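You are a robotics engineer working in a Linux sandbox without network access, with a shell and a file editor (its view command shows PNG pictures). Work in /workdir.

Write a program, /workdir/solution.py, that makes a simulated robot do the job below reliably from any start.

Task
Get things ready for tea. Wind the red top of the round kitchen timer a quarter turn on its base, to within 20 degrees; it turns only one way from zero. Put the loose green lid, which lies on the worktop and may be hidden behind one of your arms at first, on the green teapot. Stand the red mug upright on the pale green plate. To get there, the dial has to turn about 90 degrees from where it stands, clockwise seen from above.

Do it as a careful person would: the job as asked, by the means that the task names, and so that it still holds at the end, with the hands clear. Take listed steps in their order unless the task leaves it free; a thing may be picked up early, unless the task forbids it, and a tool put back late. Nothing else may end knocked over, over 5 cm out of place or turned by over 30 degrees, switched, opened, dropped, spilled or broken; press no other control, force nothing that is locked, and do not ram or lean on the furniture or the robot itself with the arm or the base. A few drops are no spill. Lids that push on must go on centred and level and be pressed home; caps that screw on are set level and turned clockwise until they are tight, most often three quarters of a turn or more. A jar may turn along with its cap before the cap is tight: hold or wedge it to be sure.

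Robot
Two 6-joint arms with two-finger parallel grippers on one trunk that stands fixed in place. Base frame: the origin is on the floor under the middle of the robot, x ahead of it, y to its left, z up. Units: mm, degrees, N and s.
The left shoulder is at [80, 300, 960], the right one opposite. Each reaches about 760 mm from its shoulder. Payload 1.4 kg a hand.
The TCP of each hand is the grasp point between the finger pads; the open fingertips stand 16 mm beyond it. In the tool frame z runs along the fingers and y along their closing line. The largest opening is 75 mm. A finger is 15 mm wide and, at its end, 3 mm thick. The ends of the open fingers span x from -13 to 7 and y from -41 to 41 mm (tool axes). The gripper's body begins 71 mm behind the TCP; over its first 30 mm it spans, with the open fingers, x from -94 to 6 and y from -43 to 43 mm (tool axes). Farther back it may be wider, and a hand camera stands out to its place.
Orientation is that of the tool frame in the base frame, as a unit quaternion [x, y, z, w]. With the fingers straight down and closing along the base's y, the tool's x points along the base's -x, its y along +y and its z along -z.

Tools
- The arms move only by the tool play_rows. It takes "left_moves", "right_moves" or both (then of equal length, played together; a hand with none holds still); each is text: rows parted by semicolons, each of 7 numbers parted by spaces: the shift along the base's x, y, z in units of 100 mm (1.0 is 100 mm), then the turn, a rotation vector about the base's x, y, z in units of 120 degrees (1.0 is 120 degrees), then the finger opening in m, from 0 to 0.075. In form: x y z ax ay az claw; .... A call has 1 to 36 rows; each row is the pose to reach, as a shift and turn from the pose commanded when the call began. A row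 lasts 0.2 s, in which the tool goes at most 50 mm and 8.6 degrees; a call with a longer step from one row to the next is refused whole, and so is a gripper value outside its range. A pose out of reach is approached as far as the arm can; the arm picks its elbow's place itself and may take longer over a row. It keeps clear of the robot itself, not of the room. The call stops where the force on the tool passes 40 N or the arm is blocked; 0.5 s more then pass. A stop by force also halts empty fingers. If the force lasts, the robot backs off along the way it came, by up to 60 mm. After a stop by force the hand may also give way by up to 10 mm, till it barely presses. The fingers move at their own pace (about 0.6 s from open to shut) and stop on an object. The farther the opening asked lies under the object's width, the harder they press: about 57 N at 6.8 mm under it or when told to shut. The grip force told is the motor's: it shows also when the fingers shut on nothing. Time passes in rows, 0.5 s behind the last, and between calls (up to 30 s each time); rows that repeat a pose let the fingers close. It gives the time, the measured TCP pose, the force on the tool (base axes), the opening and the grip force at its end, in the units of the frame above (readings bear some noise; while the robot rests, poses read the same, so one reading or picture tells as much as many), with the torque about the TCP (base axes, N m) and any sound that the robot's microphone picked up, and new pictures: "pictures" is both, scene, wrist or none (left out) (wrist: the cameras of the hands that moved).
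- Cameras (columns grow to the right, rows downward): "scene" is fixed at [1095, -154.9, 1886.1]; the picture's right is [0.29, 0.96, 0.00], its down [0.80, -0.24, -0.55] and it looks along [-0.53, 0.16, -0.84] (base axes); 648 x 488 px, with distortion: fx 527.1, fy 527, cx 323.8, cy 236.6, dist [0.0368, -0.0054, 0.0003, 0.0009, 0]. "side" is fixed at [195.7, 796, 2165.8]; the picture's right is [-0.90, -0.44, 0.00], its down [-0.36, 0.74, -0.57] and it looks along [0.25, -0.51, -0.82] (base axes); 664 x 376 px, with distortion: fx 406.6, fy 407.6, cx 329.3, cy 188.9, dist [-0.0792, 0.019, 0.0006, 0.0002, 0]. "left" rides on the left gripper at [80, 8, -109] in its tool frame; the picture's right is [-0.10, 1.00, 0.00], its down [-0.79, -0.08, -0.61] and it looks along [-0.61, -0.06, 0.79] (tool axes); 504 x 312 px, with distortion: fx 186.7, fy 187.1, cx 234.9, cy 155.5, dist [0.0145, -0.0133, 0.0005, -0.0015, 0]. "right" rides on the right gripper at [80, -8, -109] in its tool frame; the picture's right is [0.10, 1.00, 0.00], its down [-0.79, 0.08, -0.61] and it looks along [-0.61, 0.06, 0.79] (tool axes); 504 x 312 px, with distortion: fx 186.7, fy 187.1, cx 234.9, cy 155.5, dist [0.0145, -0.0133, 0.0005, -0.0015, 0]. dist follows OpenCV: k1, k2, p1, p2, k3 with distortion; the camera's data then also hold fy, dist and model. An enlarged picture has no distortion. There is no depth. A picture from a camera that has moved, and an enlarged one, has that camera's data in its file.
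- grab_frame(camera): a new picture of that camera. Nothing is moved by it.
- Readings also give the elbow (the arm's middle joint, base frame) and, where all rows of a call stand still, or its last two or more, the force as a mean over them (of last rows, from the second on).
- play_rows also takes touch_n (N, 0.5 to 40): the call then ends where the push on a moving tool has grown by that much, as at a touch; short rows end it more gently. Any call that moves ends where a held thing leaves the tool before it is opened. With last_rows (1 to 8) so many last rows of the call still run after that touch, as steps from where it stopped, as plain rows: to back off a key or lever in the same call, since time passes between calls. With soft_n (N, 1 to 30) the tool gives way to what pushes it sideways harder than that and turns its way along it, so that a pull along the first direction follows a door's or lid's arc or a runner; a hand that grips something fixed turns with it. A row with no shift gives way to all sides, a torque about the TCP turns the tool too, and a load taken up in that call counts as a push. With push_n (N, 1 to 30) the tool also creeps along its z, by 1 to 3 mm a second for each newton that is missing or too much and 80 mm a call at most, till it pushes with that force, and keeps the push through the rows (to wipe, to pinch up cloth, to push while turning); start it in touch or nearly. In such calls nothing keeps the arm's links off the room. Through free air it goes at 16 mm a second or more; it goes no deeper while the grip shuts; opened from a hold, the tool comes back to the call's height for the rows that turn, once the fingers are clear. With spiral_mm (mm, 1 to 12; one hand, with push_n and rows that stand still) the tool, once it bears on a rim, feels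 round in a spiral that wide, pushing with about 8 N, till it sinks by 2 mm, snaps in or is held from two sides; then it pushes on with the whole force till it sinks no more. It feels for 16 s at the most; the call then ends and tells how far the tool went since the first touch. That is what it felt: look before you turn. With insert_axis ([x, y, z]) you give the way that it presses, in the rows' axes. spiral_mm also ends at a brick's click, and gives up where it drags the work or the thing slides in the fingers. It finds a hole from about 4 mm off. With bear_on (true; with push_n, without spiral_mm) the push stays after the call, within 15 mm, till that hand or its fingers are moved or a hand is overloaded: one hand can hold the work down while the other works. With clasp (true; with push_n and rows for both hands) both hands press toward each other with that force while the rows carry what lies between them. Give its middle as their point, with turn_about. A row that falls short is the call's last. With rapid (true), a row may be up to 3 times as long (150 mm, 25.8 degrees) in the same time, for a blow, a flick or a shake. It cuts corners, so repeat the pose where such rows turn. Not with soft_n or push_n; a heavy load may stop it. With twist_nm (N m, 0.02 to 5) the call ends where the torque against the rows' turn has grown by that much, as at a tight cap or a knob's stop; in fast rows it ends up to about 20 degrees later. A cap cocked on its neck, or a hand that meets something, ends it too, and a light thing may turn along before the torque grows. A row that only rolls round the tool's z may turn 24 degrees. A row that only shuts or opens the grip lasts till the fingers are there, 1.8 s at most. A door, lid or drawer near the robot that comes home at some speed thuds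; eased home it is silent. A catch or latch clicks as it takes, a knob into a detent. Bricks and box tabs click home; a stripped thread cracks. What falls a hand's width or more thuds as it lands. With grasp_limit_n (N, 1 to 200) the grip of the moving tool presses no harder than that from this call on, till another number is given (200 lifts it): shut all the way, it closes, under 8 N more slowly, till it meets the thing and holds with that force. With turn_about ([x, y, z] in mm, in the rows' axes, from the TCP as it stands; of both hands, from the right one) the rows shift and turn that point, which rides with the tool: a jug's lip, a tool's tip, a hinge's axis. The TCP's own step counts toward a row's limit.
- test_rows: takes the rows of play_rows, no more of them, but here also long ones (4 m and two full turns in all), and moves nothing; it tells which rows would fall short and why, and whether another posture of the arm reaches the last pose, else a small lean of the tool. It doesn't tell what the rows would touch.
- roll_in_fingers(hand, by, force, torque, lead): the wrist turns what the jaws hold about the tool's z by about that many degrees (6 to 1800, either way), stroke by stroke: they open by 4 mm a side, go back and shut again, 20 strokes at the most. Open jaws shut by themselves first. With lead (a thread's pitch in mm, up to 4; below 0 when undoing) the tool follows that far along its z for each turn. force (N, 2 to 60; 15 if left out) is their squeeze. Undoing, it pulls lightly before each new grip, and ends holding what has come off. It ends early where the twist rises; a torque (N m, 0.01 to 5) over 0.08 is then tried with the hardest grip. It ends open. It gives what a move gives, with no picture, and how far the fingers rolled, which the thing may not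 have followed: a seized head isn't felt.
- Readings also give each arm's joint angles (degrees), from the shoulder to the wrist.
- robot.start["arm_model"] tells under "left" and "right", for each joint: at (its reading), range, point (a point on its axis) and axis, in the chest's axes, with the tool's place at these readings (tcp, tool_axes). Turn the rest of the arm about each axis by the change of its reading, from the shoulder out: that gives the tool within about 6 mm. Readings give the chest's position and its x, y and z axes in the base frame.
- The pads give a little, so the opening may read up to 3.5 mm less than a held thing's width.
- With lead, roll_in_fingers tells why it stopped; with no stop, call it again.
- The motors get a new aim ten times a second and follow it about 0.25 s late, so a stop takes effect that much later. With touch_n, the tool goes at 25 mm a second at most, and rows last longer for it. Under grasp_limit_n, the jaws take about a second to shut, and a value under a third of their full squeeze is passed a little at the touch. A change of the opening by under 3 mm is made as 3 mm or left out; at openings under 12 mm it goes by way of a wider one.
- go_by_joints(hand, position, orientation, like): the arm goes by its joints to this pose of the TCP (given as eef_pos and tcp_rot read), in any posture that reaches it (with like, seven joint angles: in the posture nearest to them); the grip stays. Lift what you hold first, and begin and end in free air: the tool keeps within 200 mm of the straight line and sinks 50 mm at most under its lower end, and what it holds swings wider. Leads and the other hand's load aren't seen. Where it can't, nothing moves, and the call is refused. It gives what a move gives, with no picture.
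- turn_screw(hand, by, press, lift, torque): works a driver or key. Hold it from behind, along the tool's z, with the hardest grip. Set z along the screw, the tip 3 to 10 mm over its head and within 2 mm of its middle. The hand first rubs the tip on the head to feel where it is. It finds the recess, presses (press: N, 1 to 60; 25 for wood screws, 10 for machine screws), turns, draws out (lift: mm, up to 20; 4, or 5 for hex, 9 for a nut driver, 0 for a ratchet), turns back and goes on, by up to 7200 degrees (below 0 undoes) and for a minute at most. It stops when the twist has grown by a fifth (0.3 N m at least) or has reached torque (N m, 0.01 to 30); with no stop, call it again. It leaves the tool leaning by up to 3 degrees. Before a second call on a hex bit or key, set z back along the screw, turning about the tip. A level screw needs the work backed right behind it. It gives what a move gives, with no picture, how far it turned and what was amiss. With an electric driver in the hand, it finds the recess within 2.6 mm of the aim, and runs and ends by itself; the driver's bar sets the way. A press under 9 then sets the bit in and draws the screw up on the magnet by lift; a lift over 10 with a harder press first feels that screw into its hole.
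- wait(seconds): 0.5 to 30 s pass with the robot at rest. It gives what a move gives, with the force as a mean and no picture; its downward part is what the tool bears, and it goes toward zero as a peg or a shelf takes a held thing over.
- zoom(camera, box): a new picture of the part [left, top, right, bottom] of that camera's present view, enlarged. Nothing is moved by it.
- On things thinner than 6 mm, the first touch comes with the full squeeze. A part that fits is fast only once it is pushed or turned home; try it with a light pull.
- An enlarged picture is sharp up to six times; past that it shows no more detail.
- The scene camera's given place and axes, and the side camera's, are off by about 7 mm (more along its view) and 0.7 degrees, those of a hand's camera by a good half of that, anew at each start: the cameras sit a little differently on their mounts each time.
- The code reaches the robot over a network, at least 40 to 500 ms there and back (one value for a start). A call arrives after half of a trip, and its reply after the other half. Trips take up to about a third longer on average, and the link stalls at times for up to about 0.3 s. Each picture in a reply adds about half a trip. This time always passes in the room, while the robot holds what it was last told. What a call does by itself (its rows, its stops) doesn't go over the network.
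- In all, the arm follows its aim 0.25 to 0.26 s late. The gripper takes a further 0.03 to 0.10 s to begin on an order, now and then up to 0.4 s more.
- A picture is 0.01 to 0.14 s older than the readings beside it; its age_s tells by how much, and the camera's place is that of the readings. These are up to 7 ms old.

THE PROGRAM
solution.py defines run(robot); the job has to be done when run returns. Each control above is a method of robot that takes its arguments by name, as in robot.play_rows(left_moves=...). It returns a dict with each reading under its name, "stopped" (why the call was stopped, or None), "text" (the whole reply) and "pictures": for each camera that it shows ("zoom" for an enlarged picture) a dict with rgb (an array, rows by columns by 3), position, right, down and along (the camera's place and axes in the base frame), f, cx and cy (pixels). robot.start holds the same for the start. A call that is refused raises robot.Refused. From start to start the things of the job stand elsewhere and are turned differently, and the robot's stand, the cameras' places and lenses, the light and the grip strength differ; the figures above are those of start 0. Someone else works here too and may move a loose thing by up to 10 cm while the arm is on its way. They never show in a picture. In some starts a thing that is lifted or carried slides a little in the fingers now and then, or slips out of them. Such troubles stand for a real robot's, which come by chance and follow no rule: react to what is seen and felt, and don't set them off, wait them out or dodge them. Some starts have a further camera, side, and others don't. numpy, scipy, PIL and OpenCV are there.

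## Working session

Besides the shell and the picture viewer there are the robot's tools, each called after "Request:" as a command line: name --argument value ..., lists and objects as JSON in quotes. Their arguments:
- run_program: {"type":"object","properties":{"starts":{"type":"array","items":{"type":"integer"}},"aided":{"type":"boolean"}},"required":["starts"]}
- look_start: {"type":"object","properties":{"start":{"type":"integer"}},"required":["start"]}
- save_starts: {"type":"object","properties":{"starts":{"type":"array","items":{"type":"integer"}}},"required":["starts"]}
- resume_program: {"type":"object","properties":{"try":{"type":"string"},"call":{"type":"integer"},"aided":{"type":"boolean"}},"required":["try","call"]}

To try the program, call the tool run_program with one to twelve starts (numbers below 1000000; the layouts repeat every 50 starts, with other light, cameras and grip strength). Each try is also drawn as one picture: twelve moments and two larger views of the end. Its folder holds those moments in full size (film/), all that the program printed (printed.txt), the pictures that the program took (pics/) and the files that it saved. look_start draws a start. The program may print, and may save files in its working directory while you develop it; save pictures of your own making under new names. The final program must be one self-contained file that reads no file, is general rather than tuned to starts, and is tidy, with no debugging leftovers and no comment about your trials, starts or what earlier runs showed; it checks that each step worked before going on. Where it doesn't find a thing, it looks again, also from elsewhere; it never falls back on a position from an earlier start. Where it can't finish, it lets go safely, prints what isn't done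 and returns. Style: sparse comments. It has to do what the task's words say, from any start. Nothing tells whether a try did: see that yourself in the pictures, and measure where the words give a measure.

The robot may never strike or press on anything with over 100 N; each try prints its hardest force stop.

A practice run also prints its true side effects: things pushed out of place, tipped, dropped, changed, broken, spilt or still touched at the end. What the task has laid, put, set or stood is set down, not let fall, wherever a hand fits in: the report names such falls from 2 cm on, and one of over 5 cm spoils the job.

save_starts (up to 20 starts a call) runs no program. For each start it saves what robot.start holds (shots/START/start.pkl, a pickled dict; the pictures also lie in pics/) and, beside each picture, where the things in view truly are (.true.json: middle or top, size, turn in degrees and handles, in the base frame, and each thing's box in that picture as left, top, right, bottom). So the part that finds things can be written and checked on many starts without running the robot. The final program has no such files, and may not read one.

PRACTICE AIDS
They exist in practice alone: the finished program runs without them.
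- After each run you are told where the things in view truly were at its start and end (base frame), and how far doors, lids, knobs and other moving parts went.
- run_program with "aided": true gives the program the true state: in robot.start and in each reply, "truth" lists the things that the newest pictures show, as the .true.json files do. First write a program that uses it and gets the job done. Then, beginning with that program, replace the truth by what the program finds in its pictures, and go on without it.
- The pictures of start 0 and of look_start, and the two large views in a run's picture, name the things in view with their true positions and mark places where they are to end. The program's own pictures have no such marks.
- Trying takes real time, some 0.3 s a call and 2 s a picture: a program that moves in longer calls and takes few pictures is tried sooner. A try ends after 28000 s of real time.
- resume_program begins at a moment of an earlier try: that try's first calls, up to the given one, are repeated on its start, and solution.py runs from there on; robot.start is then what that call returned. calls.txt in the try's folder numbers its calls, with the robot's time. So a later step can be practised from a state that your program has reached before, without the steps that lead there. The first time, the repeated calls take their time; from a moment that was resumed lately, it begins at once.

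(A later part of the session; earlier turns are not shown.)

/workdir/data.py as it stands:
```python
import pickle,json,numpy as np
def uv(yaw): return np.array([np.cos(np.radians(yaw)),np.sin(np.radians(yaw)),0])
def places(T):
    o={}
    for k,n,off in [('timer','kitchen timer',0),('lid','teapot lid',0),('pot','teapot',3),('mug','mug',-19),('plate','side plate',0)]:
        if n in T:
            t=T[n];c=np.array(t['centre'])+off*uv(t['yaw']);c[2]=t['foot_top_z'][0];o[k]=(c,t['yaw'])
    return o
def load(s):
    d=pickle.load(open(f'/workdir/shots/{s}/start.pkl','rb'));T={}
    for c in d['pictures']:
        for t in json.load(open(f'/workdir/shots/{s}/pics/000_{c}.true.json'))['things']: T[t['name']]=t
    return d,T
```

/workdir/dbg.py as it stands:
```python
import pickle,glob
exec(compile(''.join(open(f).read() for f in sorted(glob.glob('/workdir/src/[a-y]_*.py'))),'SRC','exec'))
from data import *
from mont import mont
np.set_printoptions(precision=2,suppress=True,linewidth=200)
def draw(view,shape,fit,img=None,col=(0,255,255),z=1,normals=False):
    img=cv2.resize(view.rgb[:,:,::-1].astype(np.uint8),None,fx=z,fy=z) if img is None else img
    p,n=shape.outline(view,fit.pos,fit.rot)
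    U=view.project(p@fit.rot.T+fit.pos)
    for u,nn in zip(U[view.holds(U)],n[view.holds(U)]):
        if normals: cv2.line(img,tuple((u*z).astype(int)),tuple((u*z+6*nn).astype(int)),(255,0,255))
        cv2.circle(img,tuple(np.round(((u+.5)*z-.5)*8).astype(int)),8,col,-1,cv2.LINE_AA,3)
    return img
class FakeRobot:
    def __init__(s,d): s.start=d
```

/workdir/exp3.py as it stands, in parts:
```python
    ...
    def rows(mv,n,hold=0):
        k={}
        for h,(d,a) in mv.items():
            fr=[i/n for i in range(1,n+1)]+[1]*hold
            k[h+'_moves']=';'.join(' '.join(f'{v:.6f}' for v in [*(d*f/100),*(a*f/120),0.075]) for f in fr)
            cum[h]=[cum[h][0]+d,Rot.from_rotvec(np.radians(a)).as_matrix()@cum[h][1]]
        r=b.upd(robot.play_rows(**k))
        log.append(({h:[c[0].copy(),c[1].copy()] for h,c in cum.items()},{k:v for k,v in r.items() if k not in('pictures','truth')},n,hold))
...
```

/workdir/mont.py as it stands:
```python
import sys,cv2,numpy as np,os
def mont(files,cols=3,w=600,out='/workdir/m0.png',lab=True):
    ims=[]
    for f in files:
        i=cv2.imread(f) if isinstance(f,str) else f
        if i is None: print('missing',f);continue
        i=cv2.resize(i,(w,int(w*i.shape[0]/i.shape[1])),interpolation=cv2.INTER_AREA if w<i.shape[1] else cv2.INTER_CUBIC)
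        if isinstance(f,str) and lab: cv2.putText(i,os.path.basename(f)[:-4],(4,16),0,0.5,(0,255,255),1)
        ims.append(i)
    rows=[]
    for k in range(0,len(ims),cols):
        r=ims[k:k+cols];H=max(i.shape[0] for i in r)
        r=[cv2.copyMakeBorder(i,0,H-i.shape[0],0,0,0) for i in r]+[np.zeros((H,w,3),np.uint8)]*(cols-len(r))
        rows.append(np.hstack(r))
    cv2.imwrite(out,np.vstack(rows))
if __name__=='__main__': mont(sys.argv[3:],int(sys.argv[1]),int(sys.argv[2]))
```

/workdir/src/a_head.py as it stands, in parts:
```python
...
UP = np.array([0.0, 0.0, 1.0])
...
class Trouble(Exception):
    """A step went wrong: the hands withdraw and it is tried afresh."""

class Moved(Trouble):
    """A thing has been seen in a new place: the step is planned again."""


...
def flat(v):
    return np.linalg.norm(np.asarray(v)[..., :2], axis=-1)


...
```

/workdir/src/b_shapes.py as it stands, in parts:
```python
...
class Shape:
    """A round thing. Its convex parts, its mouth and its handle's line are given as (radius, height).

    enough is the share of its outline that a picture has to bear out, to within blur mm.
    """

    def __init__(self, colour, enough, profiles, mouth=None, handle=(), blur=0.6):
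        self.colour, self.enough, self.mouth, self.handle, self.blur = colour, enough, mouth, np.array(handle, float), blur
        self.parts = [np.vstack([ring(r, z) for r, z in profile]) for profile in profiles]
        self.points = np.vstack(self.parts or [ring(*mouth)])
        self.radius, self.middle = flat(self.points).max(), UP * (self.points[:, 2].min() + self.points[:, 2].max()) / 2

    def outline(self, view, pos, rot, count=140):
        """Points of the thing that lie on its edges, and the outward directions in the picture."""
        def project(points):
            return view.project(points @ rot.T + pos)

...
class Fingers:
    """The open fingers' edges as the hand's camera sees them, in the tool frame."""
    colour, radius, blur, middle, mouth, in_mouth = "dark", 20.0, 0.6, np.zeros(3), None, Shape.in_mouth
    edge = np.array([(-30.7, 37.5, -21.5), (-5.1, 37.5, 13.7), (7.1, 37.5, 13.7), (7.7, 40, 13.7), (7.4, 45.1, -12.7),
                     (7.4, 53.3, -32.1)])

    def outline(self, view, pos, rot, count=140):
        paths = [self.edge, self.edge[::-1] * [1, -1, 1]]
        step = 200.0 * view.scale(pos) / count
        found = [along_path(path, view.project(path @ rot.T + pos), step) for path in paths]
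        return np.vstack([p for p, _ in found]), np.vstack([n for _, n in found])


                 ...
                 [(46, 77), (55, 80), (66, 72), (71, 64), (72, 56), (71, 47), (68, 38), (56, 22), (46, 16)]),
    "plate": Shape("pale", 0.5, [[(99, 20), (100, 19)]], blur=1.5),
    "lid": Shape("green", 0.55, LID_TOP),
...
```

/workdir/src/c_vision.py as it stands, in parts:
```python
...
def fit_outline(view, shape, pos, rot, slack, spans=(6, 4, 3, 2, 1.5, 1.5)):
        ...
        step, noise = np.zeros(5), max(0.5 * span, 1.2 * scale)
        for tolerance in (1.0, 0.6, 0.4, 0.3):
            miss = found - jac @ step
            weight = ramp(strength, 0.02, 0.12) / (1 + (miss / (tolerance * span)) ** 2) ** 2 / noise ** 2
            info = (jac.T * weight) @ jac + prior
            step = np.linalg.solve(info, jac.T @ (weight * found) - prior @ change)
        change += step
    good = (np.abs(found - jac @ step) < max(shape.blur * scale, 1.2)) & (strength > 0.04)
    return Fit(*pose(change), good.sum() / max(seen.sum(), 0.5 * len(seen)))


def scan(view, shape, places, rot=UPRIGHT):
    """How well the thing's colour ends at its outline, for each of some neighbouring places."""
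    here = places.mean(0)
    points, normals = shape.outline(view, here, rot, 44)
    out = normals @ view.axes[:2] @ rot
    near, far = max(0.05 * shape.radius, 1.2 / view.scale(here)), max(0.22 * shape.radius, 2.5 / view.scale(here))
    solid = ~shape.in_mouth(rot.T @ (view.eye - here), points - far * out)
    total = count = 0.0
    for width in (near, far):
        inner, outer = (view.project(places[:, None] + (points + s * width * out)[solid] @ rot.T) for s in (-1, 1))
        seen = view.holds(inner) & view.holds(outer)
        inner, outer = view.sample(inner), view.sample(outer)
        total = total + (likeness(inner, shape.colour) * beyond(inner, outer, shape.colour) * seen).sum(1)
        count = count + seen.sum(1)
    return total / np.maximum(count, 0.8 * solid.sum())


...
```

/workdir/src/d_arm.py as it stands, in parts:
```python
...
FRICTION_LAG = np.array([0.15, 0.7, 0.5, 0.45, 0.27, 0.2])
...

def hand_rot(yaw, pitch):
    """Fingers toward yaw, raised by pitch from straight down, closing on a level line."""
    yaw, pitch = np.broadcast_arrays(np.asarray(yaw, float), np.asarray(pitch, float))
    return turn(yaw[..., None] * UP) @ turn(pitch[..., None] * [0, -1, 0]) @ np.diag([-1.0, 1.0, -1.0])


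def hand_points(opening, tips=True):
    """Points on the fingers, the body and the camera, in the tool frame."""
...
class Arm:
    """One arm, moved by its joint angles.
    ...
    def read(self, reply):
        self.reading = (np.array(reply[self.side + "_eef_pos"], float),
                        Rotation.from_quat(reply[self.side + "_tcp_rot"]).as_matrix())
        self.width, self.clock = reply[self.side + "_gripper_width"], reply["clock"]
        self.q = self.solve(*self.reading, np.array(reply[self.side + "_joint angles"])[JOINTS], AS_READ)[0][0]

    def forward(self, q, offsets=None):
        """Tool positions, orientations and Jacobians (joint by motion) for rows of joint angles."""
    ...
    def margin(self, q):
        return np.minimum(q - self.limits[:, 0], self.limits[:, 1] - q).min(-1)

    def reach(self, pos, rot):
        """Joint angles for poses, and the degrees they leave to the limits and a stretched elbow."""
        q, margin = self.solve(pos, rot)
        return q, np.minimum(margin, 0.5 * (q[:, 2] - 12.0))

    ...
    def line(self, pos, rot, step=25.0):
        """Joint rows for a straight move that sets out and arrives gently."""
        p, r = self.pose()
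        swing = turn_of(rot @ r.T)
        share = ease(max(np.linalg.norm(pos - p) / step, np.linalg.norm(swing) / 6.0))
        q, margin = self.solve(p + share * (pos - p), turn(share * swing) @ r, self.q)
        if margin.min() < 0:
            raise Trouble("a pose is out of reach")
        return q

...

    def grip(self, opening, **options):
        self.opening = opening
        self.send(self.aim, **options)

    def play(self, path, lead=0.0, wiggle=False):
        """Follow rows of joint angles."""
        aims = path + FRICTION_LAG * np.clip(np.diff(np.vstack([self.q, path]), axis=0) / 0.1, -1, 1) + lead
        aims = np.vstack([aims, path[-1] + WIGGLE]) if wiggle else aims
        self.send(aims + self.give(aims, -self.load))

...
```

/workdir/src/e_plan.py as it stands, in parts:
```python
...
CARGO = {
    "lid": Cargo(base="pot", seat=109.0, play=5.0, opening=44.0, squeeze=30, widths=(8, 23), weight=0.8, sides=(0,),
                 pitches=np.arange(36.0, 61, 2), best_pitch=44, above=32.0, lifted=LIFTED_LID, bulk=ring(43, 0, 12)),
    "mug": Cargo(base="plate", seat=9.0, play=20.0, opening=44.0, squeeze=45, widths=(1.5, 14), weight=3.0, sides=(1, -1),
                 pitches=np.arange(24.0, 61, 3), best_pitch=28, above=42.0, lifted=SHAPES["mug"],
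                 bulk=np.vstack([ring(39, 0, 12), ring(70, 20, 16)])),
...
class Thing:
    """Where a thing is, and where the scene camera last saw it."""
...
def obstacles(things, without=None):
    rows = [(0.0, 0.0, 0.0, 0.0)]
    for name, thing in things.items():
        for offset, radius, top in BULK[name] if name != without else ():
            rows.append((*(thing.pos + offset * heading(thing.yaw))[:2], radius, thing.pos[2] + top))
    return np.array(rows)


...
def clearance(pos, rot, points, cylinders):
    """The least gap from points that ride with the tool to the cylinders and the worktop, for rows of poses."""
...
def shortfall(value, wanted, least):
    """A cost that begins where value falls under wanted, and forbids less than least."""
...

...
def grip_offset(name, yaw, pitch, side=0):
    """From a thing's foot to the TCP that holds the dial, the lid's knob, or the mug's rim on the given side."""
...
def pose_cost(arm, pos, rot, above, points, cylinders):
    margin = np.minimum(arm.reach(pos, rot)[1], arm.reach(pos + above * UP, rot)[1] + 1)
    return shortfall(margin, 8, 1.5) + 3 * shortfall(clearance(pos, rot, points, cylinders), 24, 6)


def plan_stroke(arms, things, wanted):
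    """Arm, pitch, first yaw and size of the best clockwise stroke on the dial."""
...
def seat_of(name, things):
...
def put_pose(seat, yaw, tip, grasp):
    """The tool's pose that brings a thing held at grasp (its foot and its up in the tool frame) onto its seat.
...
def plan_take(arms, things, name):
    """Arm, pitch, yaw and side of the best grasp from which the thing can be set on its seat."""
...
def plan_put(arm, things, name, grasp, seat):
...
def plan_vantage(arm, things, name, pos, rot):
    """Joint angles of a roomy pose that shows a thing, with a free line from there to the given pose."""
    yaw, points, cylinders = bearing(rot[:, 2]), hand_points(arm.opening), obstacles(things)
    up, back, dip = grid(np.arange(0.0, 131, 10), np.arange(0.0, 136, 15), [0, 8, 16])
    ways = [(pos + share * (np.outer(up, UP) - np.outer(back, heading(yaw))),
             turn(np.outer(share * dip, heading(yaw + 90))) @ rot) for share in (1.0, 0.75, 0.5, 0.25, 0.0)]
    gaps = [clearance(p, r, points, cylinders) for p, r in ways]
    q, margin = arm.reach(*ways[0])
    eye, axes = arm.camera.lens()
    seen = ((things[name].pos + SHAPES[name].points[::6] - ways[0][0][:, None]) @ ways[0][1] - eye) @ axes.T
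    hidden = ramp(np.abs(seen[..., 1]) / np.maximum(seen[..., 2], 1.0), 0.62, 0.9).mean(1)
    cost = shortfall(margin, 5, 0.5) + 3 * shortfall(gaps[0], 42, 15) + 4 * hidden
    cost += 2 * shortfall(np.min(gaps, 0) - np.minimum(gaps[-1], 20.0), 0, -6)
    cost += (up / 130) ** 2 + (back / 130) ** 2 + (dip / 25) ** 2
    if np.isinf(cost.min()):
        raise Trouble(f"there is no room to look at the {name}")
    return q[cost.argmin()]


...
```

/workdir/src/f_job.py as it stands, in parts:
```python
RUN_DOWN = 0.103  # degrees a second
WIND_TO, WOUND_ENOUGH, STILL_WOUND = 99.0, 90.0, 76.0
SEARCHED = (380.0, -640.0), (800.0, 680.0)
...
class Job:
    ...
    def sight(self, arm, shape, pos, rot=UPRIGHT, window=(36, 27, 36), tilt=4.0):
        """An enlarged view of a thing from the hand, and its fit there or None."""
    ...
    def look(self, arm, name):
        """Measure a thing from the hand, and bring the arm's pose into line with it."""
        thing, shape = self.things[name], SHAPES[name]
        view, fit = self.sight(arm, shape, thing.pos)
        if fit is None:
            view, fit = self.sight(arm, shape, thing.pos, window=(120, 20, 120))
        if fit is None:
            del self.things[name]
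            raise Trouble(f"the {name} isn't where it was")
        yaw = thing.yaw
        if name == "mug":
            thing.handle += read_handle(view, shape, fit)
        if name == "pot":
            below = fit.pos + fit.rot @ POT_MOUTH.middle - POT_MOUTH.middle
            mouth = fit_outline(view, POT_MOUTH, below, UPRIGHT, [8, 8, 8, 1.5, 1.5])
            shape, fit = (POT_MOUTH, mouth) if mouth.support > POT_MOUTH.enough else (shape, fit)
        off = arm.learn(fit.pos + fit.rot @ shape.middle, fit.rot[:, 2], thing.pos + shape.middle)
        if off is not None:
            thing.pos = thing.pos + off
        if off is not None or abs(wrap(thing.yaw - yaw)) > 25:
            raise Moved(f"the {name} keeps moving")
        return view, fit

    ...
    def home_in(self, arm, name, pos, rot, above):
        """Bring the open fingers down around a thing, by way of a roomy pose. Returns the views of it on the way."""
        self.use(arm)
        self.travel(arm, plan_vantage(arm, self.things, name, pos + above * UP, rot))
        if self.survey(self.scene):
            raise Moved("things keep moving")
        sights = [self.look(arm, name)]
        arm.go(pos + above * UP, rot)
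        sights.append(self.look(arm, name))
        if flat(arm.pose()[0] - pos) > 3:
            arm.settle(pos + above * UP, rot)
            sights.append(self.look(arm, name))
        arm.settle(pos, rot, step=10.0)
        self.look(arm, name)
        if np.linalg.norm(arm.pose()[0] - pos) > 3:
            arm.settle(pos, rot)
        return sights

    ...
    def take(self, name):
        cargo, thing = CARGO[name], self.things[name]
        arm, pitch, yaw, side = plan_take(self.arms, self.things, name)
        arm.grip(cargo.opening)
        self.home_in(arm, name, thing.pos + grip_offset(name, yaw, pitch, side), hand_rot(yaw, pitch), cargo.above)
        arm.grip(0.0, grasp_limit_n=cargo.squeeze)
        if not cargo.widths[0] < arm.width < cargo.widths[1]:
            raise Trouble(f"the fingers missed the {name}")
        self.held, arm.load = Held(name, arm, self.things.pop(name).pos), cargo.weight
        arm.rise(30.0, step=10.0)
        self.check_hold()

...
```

```bash
cd /workdir && mkdir -p old/src3 && cp src/* old/src3/ && python - <<'E'
import re
def sub(f,a,b,n=1):
    s=open(f).read(); assert s.count(a)>=1,(f,a); 
    if n==1: assert s.count(a)==1,(f,a,s.count(a))
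    open(f,'w').write(s.replace(a,b))
A,B,C,D,P,J=['src/'+x for x in ('a_head.py','b_shapes.py','c_vision.py','d_arm.py','e_plan.py','f_job.py')]
sub(A,'''class Moved(Trouble):
    """A thing has been seen in a new place: the step is planned again."""''','''class Outdated(Trouble):
    """What has been seen has overtaken the plan: the step is planned again."""''')
sub(J,'Moved','Outdated',0)
sub(D,'''        """Follow rows of joint angles."""
        aims = path + FRICTION_LAG * np.clip(np.diff(np.vstack([self.q, path]), axis=0) / 0.1, -1, 1) + lead
''','''        """Follow rows of joint angles. A nearly straight elbow is moved slowly, or the hand strays from its reading."""
        path = np.vstack([self.q, path])
        stretch = 1 / np.sin(np.radians(np.maximum(path[:, 2], 15.0) / 2))
        durations = np.abs(np.diff(stretch)) / 0.09
        lead, path = paced(np.vstack([np.zeros(6), lead + 0 * path[1:]]), durations), paced(path, durations)
        aims = path + FRICTION_LAG * np.clip(np.diff(np.vstack([self.q, path]), axis=0) / 0.1, -1, 1) + lead
''')
sub(D,'''def hand_rot(yaw, pitch):''','''def paced(rows, durations):
    """The rows after the first, drawn out so that each step lasts at least its duration, in rows."""
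    clock = np.r_[0, np.cumsum(np.maximum(durations, 1.0))]
    at = np.linspace(0, clock[-1], int(np.ceil(clock[-1] - 0.1)) + 1)[1:]
    return np.stack([np.interp(at, clock, column) for column in rows.T], 1)


def hand_rot(yaw, pitch):''')
sub(D,'0.5 * (q[:, 2] - 12.0)','0.3 * (q[:, 2] - 12.0)')
sub(D,'''raise Trouble("a pose is out of reach")''','''raise Outdated("a pose is out of reach")''')
sub(D,'''    def grip(self, opening, **options):''','''    def wait(self):
        self.read(self.robot.wait(seconds=0.5))

    def grip(self, opening, **options):''')
sub(P,'cost = shortfall(margin, 5, 0.5) + 3','cost = 2 * shortfall(margin, 9, 0.5) + 3')
sub(P,'return shortfall(margin, 8, 1.5) + 3','return 1.5 * shortfall(margin, 8, 1.0) + 3')
# plate
sub(B,'''    enough is the share of its outline that a picture has to bear out, to within blur mm.
    """

    def __init__(self, colour, enough, profiles, mouth=None, handle=(), blur=0.6):
        self.colour, self.enough, self.mouth, self.handle, self.blur = colour, enough, mouth, np.array(handle, float), blur
''','''    A picture has to take in a share of its outline (shown), and to bear out enough of that to within blur mm.
    """

    def __init__(self, colour, enough, profiles, mouth=None, handle=(), blur=0.6, shown=0.5):
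        self.colour, self.enough, self.blur, self.shown = colour, enough, blur, shown
        self.mouth, self.handle = mouth, np.array(handle, float)
''')
sub(B,'''[[(99, 20), (100, 19)]], blur=1.5),''','''[[(99, 20), (100, 19)]], blur=1.5, shown=0.25),''')
sub(B,'''    colour, radius, blur, middle, mouth, in_mouth = "dark", 20.0, 0.6, np.zeros(3), None, Shape.in_mouth''','''    colour, radius, blur, shown, middle, mouth, in_mouth = "dark", 20.0, 0.6, 0.5, np.zeros(3), None, Shape.in_mouth''')
sub(C,'max(seen.sum(), 0.5 * len(seen))','max(seen.sum(), shape.shown * len(seen))')
sub(C,'np.maximum(count, 0.8 * solid.sum())','np.maximum(count, 1.6 * shape.shown * solid.sum())')
sub(J,'''        view, fit = self.sight(arm, shape, thing.pos)
        if fit is None:
            view, fit = self.sight(arm, shape, thing.pos, window=(120, 20, 120))
        if fit is None:
            del self.things[name]
            raise Trouble(f"the {name} isn't where it was")
        yaw = thing.yaw
''','''        last, yaw = thing.pos, thing.yaw
        for _ in range(6):
            view, fit = self.sight(arm, shape, last)
            if fit is None:
                view, fit = self.sight(arm, shape, last, window=(120, 20, 120))
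            if fit is None:
                del self.things[name]
                raise Trouble(f"the {name} isn't where it was")
            if np.linalg.norm(fit.pos - last) < 6 + shape.radius / 20:
                break
            last = fit.pos
            arm.wait()
''')
sub(J,'''        sights = [self.look(arm, name)]
''','''        sights = [self.look(arm, name)]
        if arm.reach([pos, pos + above * UP], rot)[1].min() < 0.3:
            raise Outdated(f"the {name} is hard to reach")
''')
sub(J,'''        arm.grip(cargo.opening)
        self.home_in''','''        if arm.opening != cargo.opening:
            arm.grip(cargo.opening)
        self.home_in''')
sub(J,'WIND_TO, WOUND_ENOUGH, STILL_WOUND = 99.0, 90.0, 76.0','WIND_TO, WOUND_ENOUGH, STILL_WOUND = 103.0, 92.0, 77.0')
E
cat t5.py; sh build.sh
```

```text
from dbg import *
import time
def mk(T):
    th={}
    for k,(p,y) in places(T).items():
        th[k]=Thing(p);th[k].handle[int(round(y/5))%72]=1
    return th
if __name__=='__main__':
  for s in range(40):
    d,T=load(s);arms=[Arm(FakeRobot(d),h) for h in ('left','right')];th=mk(T)
    out=[];t=time.time()
    try: p=plan_stroke(arms,th,97);Y=p[2]-np.array([0,p[3]]);Q=p[0].reach(th['timer'].pos+grip_offset('timer',Y,p[1]),hand_rot(Y,p[1]))[0];out.append(p[0].side[0]+' '+' '.join('%4.0f'%v for v in p[1:])+' q3 %2.0f %2.0f'%tuple(Q[:,2]))
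    except (Trouble,KeyError) as e: out.append(str(e))
    for n in ('lid','mug'):
        try:
            a,pitch,yaw,side=plan_take(arms,th,n);o=grip_offset(n,yaw,pitch,side);R=hand_rot(yaw,pitch);g=(-o@R,R[2]);y2,tip=plan_put(a,th,n,g,seat_of(n,th))
            P,R2=put_pose(seat_of(n,th),y2,tip,g)
            q=plan_vantage(a,th,n,th[n].pos+o+CARGO[n].above*UP,R);v=a.forward(q)[0][0]-th[n].pos-o
            out.append(a.side[0]+' %3.0f %4.0f %2d put %4.0f %d (m %.0f c %.0f) v %3.0f %3.0f'%(pitch,yaw,side,y2,tip,a.reach(P,R2)[1][0],clearance(P,R2,hand_points(44,False),obstacles(th,n))[0],flat(v),v[2]))
        except (Trouble,KeyError) as e: out.append(str(e))
    print(s,' | '.join(out),'%.1f'%(time.time()-t))
```

```bash
cd /workdir && cat > t5.py <<'E'
from dbg import *
import time
def mk(T):
    th={}
    for k,(p,y) in places(T).items():
        th[k]=Thing(p);th[k].handle[int(round(y/5))%72]=1
    return th
if __name__=='__main__':
  for s in range(40):
    d,T=load(s);arms=[Arm(FakeRobot(d),h) for h in ('left','right')];th=mk(T)
    out=[];t=time.time()
    try:
        p=plan_stroke(arms,th,103);Y=p[2]-np.array([0,0,p[3]]);Q=p[0].reach(th['timer'].pos+grip_offset('timer',Y,p[1])+[[0,0,34],[0,0,0],[0,0,0]],hand_rot(Y,p[1]))[0]
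        q=plan_vantage(p[0],th,'timer',th['timer'].pos+grip_offset('timer',p[2],p[1])+34*UP,hand_rot(p[2],p[1]))
        out.append(p[0].side[0]+' '+' '.join('%3.0f'%v for v in p[1:])+' q3 %2.0f %2.0f %2.0f %2.0f'%(q[2],*Q[:,2]))
    except (Trouble,KeyError) as e: out.append(str(e))
    for n in ('lid','mug'):
        try:
            a,pitch,yaw,side=plan_take(arms,th,n);o=grip_offset(n,yaw,pitch,side);R=hand_rot(yaw,pitch);g=(-o@R,R[2]);y2,tip=plan_put(a,th,n,g,seat_of(n,th))
            P,R2=put_pose(seat_of(n,th),y2,tip,g)
            q=plan_vantage(a,th,n,th[n].pos+o+CARGO[n].above*UP,R);v=a.forward(q)[0][0]-th[n].pos-o
            Q=a.reach([th[n].pos+o+CARGO[n].above*UP,th[n].pos+o,P+25*UP,P],[R,R,R2,R2])[0]
            out.append(a.side[0]+' %3.0f %4.0f %2d put %4.0f %d (m %2.0f c %2.0f) v %3.0f %3.0f q3 %3.0f %3.0f %3.0f|%3.0f %3.0f'%(pitch,yaw,side,y2,tip,a.margin(Q).min(),clearance(P,R2,hand_points(44,False),obstacles(th,n))[0],flat(v),v[2],q[2],*Q[:,2]))
        except (Trouble,KeyError) as e: out.append(str(e))
    print('%2d'%s,' | '.join(out),'%.1f'%(time.time()-t))
E
python t5.py; python - <<'E'
from dbg import *
d,T=load(0);a=Arm(FakeRobot(d),'left');print(a.limits,a.points,a.tcp)
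E
```

```text
 0 l  46  21  52 q3 40 42 53 76 | r  44   -8  0 put   14 0 (m 28 c 47) v  15  42 q3  51  44  53| 35  49 | l  48   10  1 put   14 0 (m 25 c 72) v  90  42 q3  77  27  48| 52  59 1.6
 1 r  46  42  52 q3 55 80 86 77 | r  44  -21  0 put    6 0 (m 43 c 48) v  15  42 q3  81  78  84| 86  92 | l  27  -27  1 put   14 0 (m 19 c 97) v  45  72 q3  58  48  63| 83  90 1.4
 2 l  46  48  52 q3 49 48 59 96 | r  54   -5  0 put   20 0 (m 28 c 43) v  15  42 q3  75  70  76| 30  45 | l  48  -24 -1 put   18 0 (m 34 c 72) v  90  42 q3  79  36  53| 68  74 1.7
 3 l  46   6  52 q3 39 38 51 69 | r  44  -15  0 put   10 0 (m 39 c 42) v  15  42 q3  62  57  64| 64  72 | l  48    6  1 put   14 0 (m 27 c 72) v  90  42 q3  77  29  49| 69  75 1.5
 4 l  58  16  21 q3 45 28 42 61 | r  44  -11  0 put   15 0 (m 31 c 48) v  15  42 q3  67  63  70| 43  54 | l  33  -13 -1 put   18 0 (m 23 c 95) v  45  72 q3  65  74  85| 37  49 1.7
 5 l  49  23  52 q3 30 29 45 77 | r  44   -7  0 put   16 0 (m 35 c 48) v  15  42 q3  60  55  63| 53  62 | l  30   -9  1 put   11 0 (m 17 c 96) v  45  72 q3  49  34  54| 44  54 1.6
 6 l  46  51  52 q3 54 61 69 105 | r  50  -11  0 put   13 0 (m 37 c 45) v  15  42 q3  72  67  74| 39  51 | l  39  -30 -1 put   16 0 (m 26 c 89) v  75  62 q3  66  32  52| 48  57 1.7
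 7 l  58  30  17 q3 42 23 41 66 | r  48  -10  0 put   12 0 (m 36 c 46) v  15  42 q3  64  59  66| 40  52 | l  39  -11  1 put   13 0 (m 30 c 89) v  60  72 q3  46  49  63| 36  47 1.7
 8 l  55  -4  34 q3 40 41 51 54 | r  52   -7  0 put   19 6 (m 31 c 28) v  15  42 q3  43  33  45| 33  46 | l  42   -9  1 put   35 0 (m 29 c 83) v  60  72 q3  50  53  66| 31  44 1.7
 9 l  46  23  52 q3 37 44 55 86 | r  44  -12  0 put    9 0 (m 37 c 36) v  15  42 q3  54  48  57| 59  68 | l  39  -17 -1 put   13 0 (m 29 c 89) v  75  62 q3  68  36  54| 45  54 1.4
10 l  46  32  52 q3 41 39 52 92 | r  44   -3  0 put   13 0 (m 33 c 48) v  30  92 q3  43  46  55| 47  58 | l  39  -21 -1 put   16 0 (m 27 c 89) v  75  62 q3  67  32  52| 46  55 1.6
11 l  58  -7  34 q3 41 41 51 54 | r  44   -9  0 put   13 0 (m 38 c 30) v  15  42 q3  66  62  69| 62  70 | l  33  -11 -1 put    4 0 (m 21 c 95) v  75  62 q3  73  48  62| 33  47 1.5
12 l  46  26  52 q3 39 38 51 83 | r  48  -10  0 put   14 0 (m 34 c 46) v  15  42 q3  70  65  72| 37  50 | l  30   -9  1 put   16 0 (m 19 c 96) v  45  72 q3  67  60  73| 38  49 1.5
13 l  46  20  52 q3 60 69 76 93 | r  48   -2  0 put   20 0 (m 28 c 46) v  15  42 q3  68  64  70| 30  46 | l  33    3  1 put   20 0 (m 20 c 95) v  60  72 q3  57  34  54| 46  56 1.5
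14 l  46  38  52 q3 44 41 53 89 | r  46  -10  0 put   15 0 (m 32 c 47) v  15  42 q3  66  61  68| 38  51 | l  48    7  1 put   17 0 (m 33 c 72) v  90  42 q3  79  35  52| 80  86 1.4
15 r  58  50  34 q3 41 36 47 51 | r  46   -9  0 put   13 0 (m 31 c 47) v  15  42 q3  54  48  56| 36  49 | l  33  -17 -1 put    5 0 (m 22 c 95) v  45  72 q3  54  64  76| 35  48 1.7
16 l  46  -7  52 q3 76 77 83 91 | r  44  -19  0 put    8 0 (m 44 c 48) v  60  32 q3 120 106 112| 94 101 | l  27  -16  1 put   11 0 (m 24 c 97) v  45  72 q3  67  60  73| 80  86 1.4
17 l  46  36  52 q3 39 46 57 87 | r  52   -4  0 put   28 9 (m 30 c 26) v  15  42 q3  49  41  50| 32  45 | l  51  -25 -1 put   12 0 (m 26 c 67) v  90  52 q3  58  28  48| 62  68 1.4
18 l  46  14  52 q3 41 37 50 74 | r  44   -9  0 put   12 0 (m 34 c 48) v   0  42 q3  52  55  63| 51  60 | l  39   -2  1 put   23 0 (m 28 c 89) v  75  62 q3  68  34  53| 49  57 1.4
19 r  46  82  52 q3 41 53 62 82 | r  44   11  0 put   11 0 (m 36 c 48) v  75  32 q3  86  60  67| 57  66 | l  27  -19 -1 put    5 0 (m 14 c 97) v  45  72 q3  50  36  55| 37  49 1.6
20 l  52 -10  34 q3 54 46 55 53 | r  44    8  0 put   13 0 (m 33 c 48) v  90  32 q3  90  57  65| 47  58 | l  45  -27 -1 put   11 0 (m 30 c 77) v  75  62 q3  47  32  51| 54  62 1.6
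21 l  49  34  34 q3 39 39 51 78 | r  50   -3  0 put   20 0 (m 26 c 45) v  15  42 q3  71  66  73| 28  44 | l  42   10 -1 put    2 0 (m 22 c 83) v  75  62 q3  46  34  53| 24  41 1.8
22 l  46  49  52 q3 59 65 74 111 | r  44   -4  0 put   19 0 (m 32 c 48) v  15  72 q3  54  76  82| 45  56 | l  33  -21 -1 put   23 0 (m 19 c 95) v  75  62 q3  65  32  52| 67  74 1.6
23 l  52  -8  52 q3 68 62 70 55 | r  50   -3  0 put   17 0 (m 31 c 45) v   0  82 q3  35  54  61| 33  47 | l  45    2  1 put   19 0 (m 33 c 77) v  75  62 q3  50  35  53| 55  62 1.6
24 l  52  18  34 q3 39 34 47 65 | r  44   11  0 put   16 0 (m 30 c 48) v  60  72 q3  70  55  63| 39  51 | l  36   -7 -1 put   16 0 (m 25 c 93) v  75  62 q3  88  71  82| 33  46 1.6
25 l  46  32  52 q3 40 37 50 87 | r  44   -7  0 put   13 0 (m 35 c 33) v  15  42 q3  64  59  67| 53  62 | l  45   -5  1 put   12 0 (m 31 c 77) v  75  62 q3  49  33  52| 66  72 1.4
26 r  58  58  52 q3 44 39 49 47 | r  44   -9  0 put   13 0 (m 31 c 44) v  15  42 q3  68  64  71| 42  54 | l  39  -10  1 put   18 0 (m 30 c 89) v  75  62 q3  84  65  77| 37  49 1.4
27 l  46  42  52 q3 41 38 51 88 | r  52   -9  0 put   13 0 (m 24 c 44) v  30  42 q3  51  26  41| 37  50 | l  57  -52 -1 put   14 0 (m 27 c 56) v  90  42 q3  52  29  48| 61  67 1.3
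28 l  46  49  52 q3 50 57 66 103 | r  44   -7  0 put   15 0 (m 30 c 48) v  15  42 q3  56  50  59| 40  52 | l  42  -30 -1 put    5 0 (m 31 c 83) v  75  62 q3  49  35  53| 33  46 1.4
29 l  55  -2  34 q3 39 40 50 53 | r  44   -8  0 put   15 0 (m 34 c 48) v  15  42 q3  63  59  66| 50  60 | l  39  -12  1 put   14 0 (m 29 c 89) v  60  72 q3  48  51  65| 35  47 1.5
30 l  46  46  52 q3 44 52 62 101 | r  44   -7  0 put   15 0 (m 31 c 48) v  15  82 q3  56  63  70| 42  53 | l  36   -9  1 put   34 0 (m 21 c 93) v  45  72 q3  59  68  79| 27  43 1.7
31 l  46  37  52 q3 39 46 57 87 | r  52   -5  0 put   18 0 (m 23 c 44) v  15  42 q3  47  38  48| 25  43 | l  51  -26 -1 put   21 0 (m 25 c 67) v  90  42 q3  61  27  48| 36  47 1.5
32 l  55   6  34 q3 40 31 45 60 | r  44   -9  0 put   14 0 (m 33 c 48) v  15  42 q3  49  41  52| 47  58 | l  39  -12  1 put   16 0 (m 29 c 89) v  60  72 q3  70  74  84| 34  47 1.8
33 l  46  20  52 q3 39 39 52 79 | r  44  -14  0 put   10 0 (m 38 c 48) v   0  42 q3  55  57  65| 63  71 | l  54  -13 -1 put   12 0 (m 29 c 61) v  90  52 q3  61  31  50| 96 101 1.5
34 l  46  40  52 q3 48 47 57 95 | r  46   -9  0 put   13 0 (m 29 c 47) v  15  42 q3  65  60  67| 32  47 | l  45  -28 -1 put   11 0 (m 24 c 77) v  75  62 q3  44  26  49| 56  64 1.6
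35 l  46  56  52 q3 45 52 62 101 | r  48   -2  0 put   18 0 (m 32 c 23) v  15  42 q3  74  70  76| 34  48 | l  54  -32 -1 put   16 0 (m 34 c 61) v  90  42 q3  61  36  53| 60  66 1.6
36 r  58  61  52 q3 46 39 49 57 | r  54   -7  0 put    6 0 (m 31 c 26) v  15  42 q3  59  53  60| 33  47 | l  48  -19 -1 put   16 0 (m 32 c 72) v  75  62 q3  50  34  52| 54  62 1.5
37 l  46  18  52 q3 41 40 52 70 | r  44   -4  0 put   15 0 (m 34 c 48) v  15  42 q3  50  43  53| 49  59 | l  33   -6  1 put   30 0 (m 21 c 95) v  60  72 q3  58  36  55| 34  47 1.4
38 l  52  35  52 q3 41 33 47 85 | r  50  -13  0 put    9 0 (m 33 c 31) v  15  42 q3  45  35  46| 45  56 | l  39   -7  1 put   30 0 (m 26 c 89) v  75  62 q3  79  57  69| 30  44 1.6
39 l  46  11  52 q3 44 44 55 72 | r  46   -8  0 put   13 0 (m 30 c 42) v  15  42 q3  52  45  54| 33  48 | l  36   -7 -1 put   19 0 (m 26 c 93) v  75  62 q3  71  43  59| 37  49 1.5
[[-148.  173.]
 [ -88.  118.]
 [   2.  175.]
 [ -88.   88.]
 [   2.  178.]
 [-118.  118.]] [[  59.9  300.   919.3]
 [  79.9  300.   960.2]
 [ 198.4  300.4 1196.1]
 [ 441.6  301.1 1129.2]
 [ 479.8  301.3 1054.5]
 [ 439.7  301.1 1019.9]] [393.4 301.1 889.7]
```

Request:
run_program --starts '[0,1,4,8,17,27]' --aided true

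```text
start 0: the program ran to its end; ended at 181 s after 106 calls; force stops 0; side effects: none; picture: runs/020_start0/film.png
truly, at the start (base frame, mm): dial middle [573.0, 76.0, 948.0], turned to 0.0 degrees (shut 0.0, open 355.0); teapot lid middle [663.0, -386.0, 920.0], turned -42.0 degrees; teapot middle [596.0, -163.0, 959.0], turned -17.0 degrees; mug middle [669.0, 229.0, 947.0], turned -91.0 degrees; side plate middle [624.0, 443.0, 910.0], turned -79.0 degrees; kitchen timer middle [573.0, 76.0, 917.0], turned -14.0 degrees; sponge middle [825.0, -207.0, 914.0]
truly, at the end (base frame, mm): dial middle [573.0, 77.0, 948.0], turned to 87.7 degrees (shut 0.0, open 355.0); teapot lid middle [602.0, -163.0, 1029.0], turned -20.0 degrees; teapot middle [596.0, -163.0, 959.0], turned -17.0 degrees; mug middle [633.0, 427.0, 954.0], turned -81.0 degrees; side plate middle [624.0, 443.0, 910.0], turned -79.0 degrees; kitchen timer middle [573.0, 77.0, 917.0], turned -16.0 degrees
truly, parts that move: dial turns from 0 (shut) to 355 (open) degrees: 0 at the start, 0 to 99.4 on the way, 87.7 at the end; spray rocker turns from 12 (shut) to 0 (open) degrees: 0 at the start, 0 to 0 on the way, 0 at the end; spray head slides from 0 (shut) to 150 (open) mm: -0 at the start, -0 to -0 on the way, -0 at the end; strainer knob slides from 0 (shut) to 4 (open) mm: 0 at the start, 0 to 0 on the way, 0 at the end; tap spout turns from -29 (shut) to 75 (open) degrees: -29.3 at the start, -29.3 to -29.3 on the way, -29.3 at the end; toaster browning dial turns from 0 (shut) to 250 (open) degrees: 100 at the start, 100 to 100 on the way, 100 at the end; toaster cancel button slides from 0 (shut) to 2 (open) mm: -0 at the start, -0 to -0 on the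 way, -0 at the end

start 1: the program ran to its end; ended at 194 s after 133 calls; force stops 0; side effects: none; picture: runs/020_start1/film.png
truly, at the start (base frame, mm): dial middle [530.0, -64.0, 948.0], turned to 0.0 degrees (shut 0.0, open 355.0); teapot lid middle [565.0, -491.0, 920.0], turned 46.0 degrees; teapot middle [492.0, -256.0, 959.0], turned -137.0 degrees; mug middle [502.0, 68.0, 947.0], turned -33.0 degrees; side plate middle [445.0, 397.0, 910.0], turned 79.0 degrees; kitchen timer middle [530.0, -64.0, 917.0], turned 82.0 degrees; sponge middle [725.0, -284.0, 914.0]
truly, at the end (base frame, mm): dial middle [529.0, -63.0, 948.0], turned to 89.6 degrees (shut 0.0, open 355.0); teapot lid middle [492.0, -257.0, 1029.0], turned 85.0 degrees; teapot middle [492.0, -256.0, 959.0], turned -137.0 degrees; mug middle [465.0, 399.0, 954.0], turned 3.0 degrees; side plate middle [445.0, 397.0, 910.0], turned 79.0 degrees; kitchen timer middle [529.0, -63.0, 917.0], turned 80.0 degrees
truly, parts that move: dial turns from 0 (shut) to 355 (open) degrees: 0 at the start, 0 to 101.4 on the way, 89.6 at the end; spray rocker turns from 12 (shut) to 0 (open) degrees: 0 at the start, 0 to 0 on the way, 0 at the end; spray head slides from 0 (shut) to 150 (open) mm: -0 at the start, -0 to -0 on the way, -0 at the end; pause button slides from 3 (shut) to 0 (open) mm: -0 at the start, -0 to -0 on the way, -0 at the end; strainer knob slides from 0 (shut) to 4 (open) mm: 0 at the start, 0 to 0 on the way, 0 at the end; toaster browning dial turns from 0 (shut) to 250 (open) degrees: 100 at the start, 100 to 100 on the way, 100 at the end; top drawer slides from 0 (shut) to 475 (open) mm: 0 at the start, 0 to 0 on the way, 0 at the end
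recover the right arm stopped: stopped in row 6 (right hand): the held thing left the tool; the commanded pose is now the measured one
recover the lid has left the fingers

start 4: the program ran to its end; ended at 428 s after 238 calls; force stops 0; side effects: none; picture: runs/020_start4/film.png
truly, at the start (base frame, mm): dial middle [665.0, 88.0, 948.0], turned to 0.0 degrees (shut 0.0, open 355.0); teapot lid middle [627.0, -407.0, 920.0], turned 168.0 degrees; teapot middle [589.0, -156.0, 959.0], turned -130.0 degrees; mug middle [517.0, 203.0, 947.0], turned 14.0 degrees; side plate middle [566.0, 460.0, 910.0], turned -41.0 degrees; kitchen timer middle [665.0, 88.0, 917.0], turned 131.0 degrees; sponge middle [825.0, -203.0, 914.0]
truly, at the end (base frame, mm): dial middle [666.0, 88.0, 948.0], turned to 21.3 degrees (shut 0.0, open 355.0); teapot lid middle [589.0, -157.0, 1029.0], turned -166.0 degrees; teapot middle [589.0, -156.0, 959.0], turned -130.0 degrees; mug middle [585.0, 469.0, 954.0], turned 40.0 degrees; side plate middle [566.0, 460.0, 910.0], turned -41.0 degrees
truly, parts that move: dial turns from 0 (shut) to 355 (open) degrees: 0 at the start, 0 to 35.3 on the way, 21.3 at the end; spray rocker turns from 12 (shut) to 0 (open) degrees: 0 at the start, 0 to 0 on the way, 0 at the end; spray head slides from 0 (shut) to 150 (open) mm: -0 at the start, -0 to -0 on the way, -0 at the end; pause button slides from 3 (shut) to 0 (open) mm: -0 at the start, -0 to -0 on the way, -0 at the end; tap spout turns from -29 (shut) to 75 (open) degrees: -29.3 at the start, -29.3 to -29.3 on the way, -29.3 at the end; tap temperature collar turns from 0 (shut) to 80 (open) degrees: 0 at the start, 0 to 0 on the way, 0 at the end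; tap lever turns from 0 (shut) to 24 (open) degrees: 0 at the start, 0 to 0 on the way, 0 at the end; toaster browning dial turns from 0 (shut) to 250 (open) degrees: 100 at the start, 100 to 100 on the way, 100 at the end
recover the timer keeps moving
recover the timer keeps moving
recover the timer keeps moving
recover the timer keeps moving
recover the timer keeps moving
recover the timer keeps moving
recover the timer keeps moving
recover the timer keeps moving
recover the timer keeps moving
recover the timer keeps moving
Not done: the timer is not wound: the timer keeps moving

start 8: the program ran to its end; ended at 332 s after 188 calls; force stops 0; side effects: none; picture: runs/020_start8/film.png
truly, at the start (base frame, mm): dial middle [645.0, 38.0, 948.0], turned to 0.0 degrees (shut 0.0, open 355.0); teapot lid middle [713.0, -376.0, 920.0], turned -82.0 degrees; teapot middle [672.0, -150.0, 959.0], turned -3.0 degrees; mug middle [580.0, 211.0, 947.0], turned -176.0 degrees; side plate middle [611.0, 501.0, 910.0], turned -110.0 degrees; kitchen timer middle [645.0, 38.0, 917.0], turned -31.0 degrees
truly, at the end (base frame, mm): dial middle [645.0, 38.0, 948.0], turned to 0.0 degrees (shut 0.0, open 355.0); teapot lid middle [679.0, -149.0, 1029.0], turned -50.0 degrees; teapot middle [672.0, -150.0, 959.0], turned -2.0 degrees; mug middle [603.0, 494.0, 954.0], turned -133.0 degrees; side plate middle [611.0, 501.0, 910.0], turned -110.0 degrees
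truly, parts that move: dial turns from 0 (shut) to 355 (open) degrees: 0 at the start, 0 to 0 on the way, 0 at the end; spray rocker turns from 12 (shut) to 0 (open) degrees: 0 at the start, 0 to 0 on the way, 0 at the end; spray head slides from 0 (shut) to 150 (open) mm: -0 at the start, -0 to -0 on the way, -0 at the end; toaster browning dial turns from 0 (shut) to 250 (open) degrees: 100 at the start, 100 to 100 on the way, 100 at the end; top drawer slides from 0 (shut) to 475 (open) mm: 0 at the start, 0 to 0 on the way, 0 at the end; toaster cancel button slides from 0 (shut) to 2 (open) mm: -0 at the start, -0 to -0 on the way, -0 at the end
recover the timer keeps moving
recover the timer keeps moving
recover the timer keeps moving
recover no hand can get at the timer
recover no hand can get at the timer
Not done: the timer is not wound: no hand can get at the timer
recover the lid doesn't sit right on the pot
recover the lid doesn't sit right on the pot

start 17: the program ran to its end; ended at 273 s after 159 calls; force stops 0; side effects: none; picture: runs/020_start17/film.png
truly, at the start (base frame, mm): dial middle [561.0, 131.0, 948.0], turned to 0.0 degrees (shut 0.0, open 355.0); teapot lid middle [708.0, -344.0, 920.0], turned -180.0 degrees; teapot middle [671.0, -99.0, 959.0], turned 6.0 degrees; mug middle [686.0, 213.0, 947.0], turned 59.0 degrees; side plate middle [622.0, 424.0, 910.0], turned -9.0 degrees; kitchen timer middle [561.0, 131.0, 917.0], turned 96.0 degrees
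truly, at the end (base frame, mm): dial middle [561.0, 131.0, 948.0], turned to 78.9 degrees (shut 0.0, open 355.0); teapot lid middle [677.0, -98.0, 1030.0], turned -148.0 degrees; teapot middle [671.0, -99.0, 959.0], turned 6.0 degrees; mug middle [627.0, 440.0, 954.0], turned 99.0 degrees; side plate middle [622.0, 424.0, 910.0], turned -9.0 degrees; kitchen timer middle [561.0, 131.0, 917.0], turned 95.0 degrees
truly, parts that move: dial turns from 0 (shut) to 355 (open) degrees: 0 at the start, 0 to 99.9 on the way, 78.9 at the end; spray rocker turns from 12 (shut) to 0 (open) degrees: 0 at the start, 0 to 0 on the way, 0 at the end; spray head slides from 0 (shut) to 150 (open) mm: -0 at the start, -0 to -0 on the way, -0 at the end; pause button slides from 3 (shut) to 0 (open) mm: -0 at the start, -0 to -0 on the way, -0 at the end; strainer knob slides from 0 (shut) to 4 (open) mm: 0 at the start, 0 to 0 on the way, 0 at the end
recover the lid doesn't sit right on the pot
recover no hand can take the lid to its place
recover no hand can take the lid to its place
Not done: the lid is not on the teapot: no hand can take the lid to its place
recover the left arm stopped: stopped in row 6 (left hand): the held thing left the tool; the commanded pose is now the measured one
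recover the mug keeps moving

start 27: the program ran to its end; ended at 216 s after 127 calls; force stops 8, the hardest at 40 N; side effects: none; picture: runs/020_start27/film.png
truly, at the start (base frame, mm): dial middle [560.0, 136.0, 948.0], turned to 0.0 degrees (shut 0.0, open 355.0); teapot lid middle [714.0, -403.0, 920.0], turned -101.0 degrees; teapot middle [642.0, -161.0, 959.0], turned -107.0 degrees; mug middle [666.0, 135.0, 947.0], turned 98.0 degrees; side plate middle [647.0, 449.0, 910.0], turned -25.0 degrees; kitchen timer middle [560.0, 136.0, 917.0], turned -20.0 degrees
truly, at the end (base frame, mm): dial middle [561.0, 135.0, 948.0], turned to 33.0 degrees (shut 0.0, open 355.0); teapot lid middle [644.0, -163.0, 1029.0], turned -90.0 degrees; teapot middle [642.0, -161.0, 959.0], turned -107.0 degrees; mug middle [666.0, 134.0, 947.0], turned 98.0 degrees; side plate middle [647.0, 449.0, 910.0], turned -25.0 degrees; kitchen timer middle [561.0, 135.0, 917.0], turned -20.0 degrees
truly, parts that move: dial turns from 0 (shut) to 355 (open) degrees: 0 at the start, 0 to 51.3 on the way, 33 at the end; spray rocker turns from 12 (shut) to 0 (open) degrees: 0 at the start, 0 to 0 on the way, 0 at the end; spray head slides from 0 (shut) to 150 (open) mm: -0 at the start, -0 to -0 on the way, -0 at the end; pause button slides from 3 (shut) to 0 (open) mm: -0 at the start, -0 to -0 on the way, -0 at the end
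recover the left arm stopped: stopped in row 12 (left hand): the force on the tool passed its limit at 40 N (the readings are from after the stop); the commanded pose is now the measured one
recover the left arm stopped: stopped in row 8 (left hand): the force on the tool passed its limit at 40 N (the readings are from after the stop); the commanded pose is now the measured one
recover the left arm stopped: stopped in row 9 (left hand): the force on the tool passed its limit at 40 N (the readings are from after the stop); the commanded pose is now the measured one
Not done: the timer is not wound: the left arm stopped: stopped in row 8 (left hand): the force on the tool passed its limit at 40 N (the readings are from after the stop); the commanded pose is now the measured one
recover the right arm stopped: stopped in row 10 (right hand): the held thing left the tool; the commanded pose is now the measured one
recover the right arm stopped: stopped in row 5 (right hand): the held thing left the tool; the commanded pose is now the measured one
recover the left arm stopped: stopped in row 12 (left hand): the force on the tool passed its limit at 40 N (the readings are from after the stop); the commanded pose is now the measured one
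recover the left arm stopped: stopped in row 5 (left hand): the force on the tool passed its limit at 40 N (the readings are from after the stop); the commanded pose is now the measured one
recover a pose is out of reach
recover the left arm stopped: stopped in row 16 (left hand): the force on the tool passed its limit at 40 N (the readings are from after the stop); the commanded pose is now the measured one
Not done: the mug is not on the plate: the left arm stopped: stopped in row 7 (left hand): the force on the tool passed its limit at 40 N (the readings are from after the stop); the commanded pose is now the measured one
```

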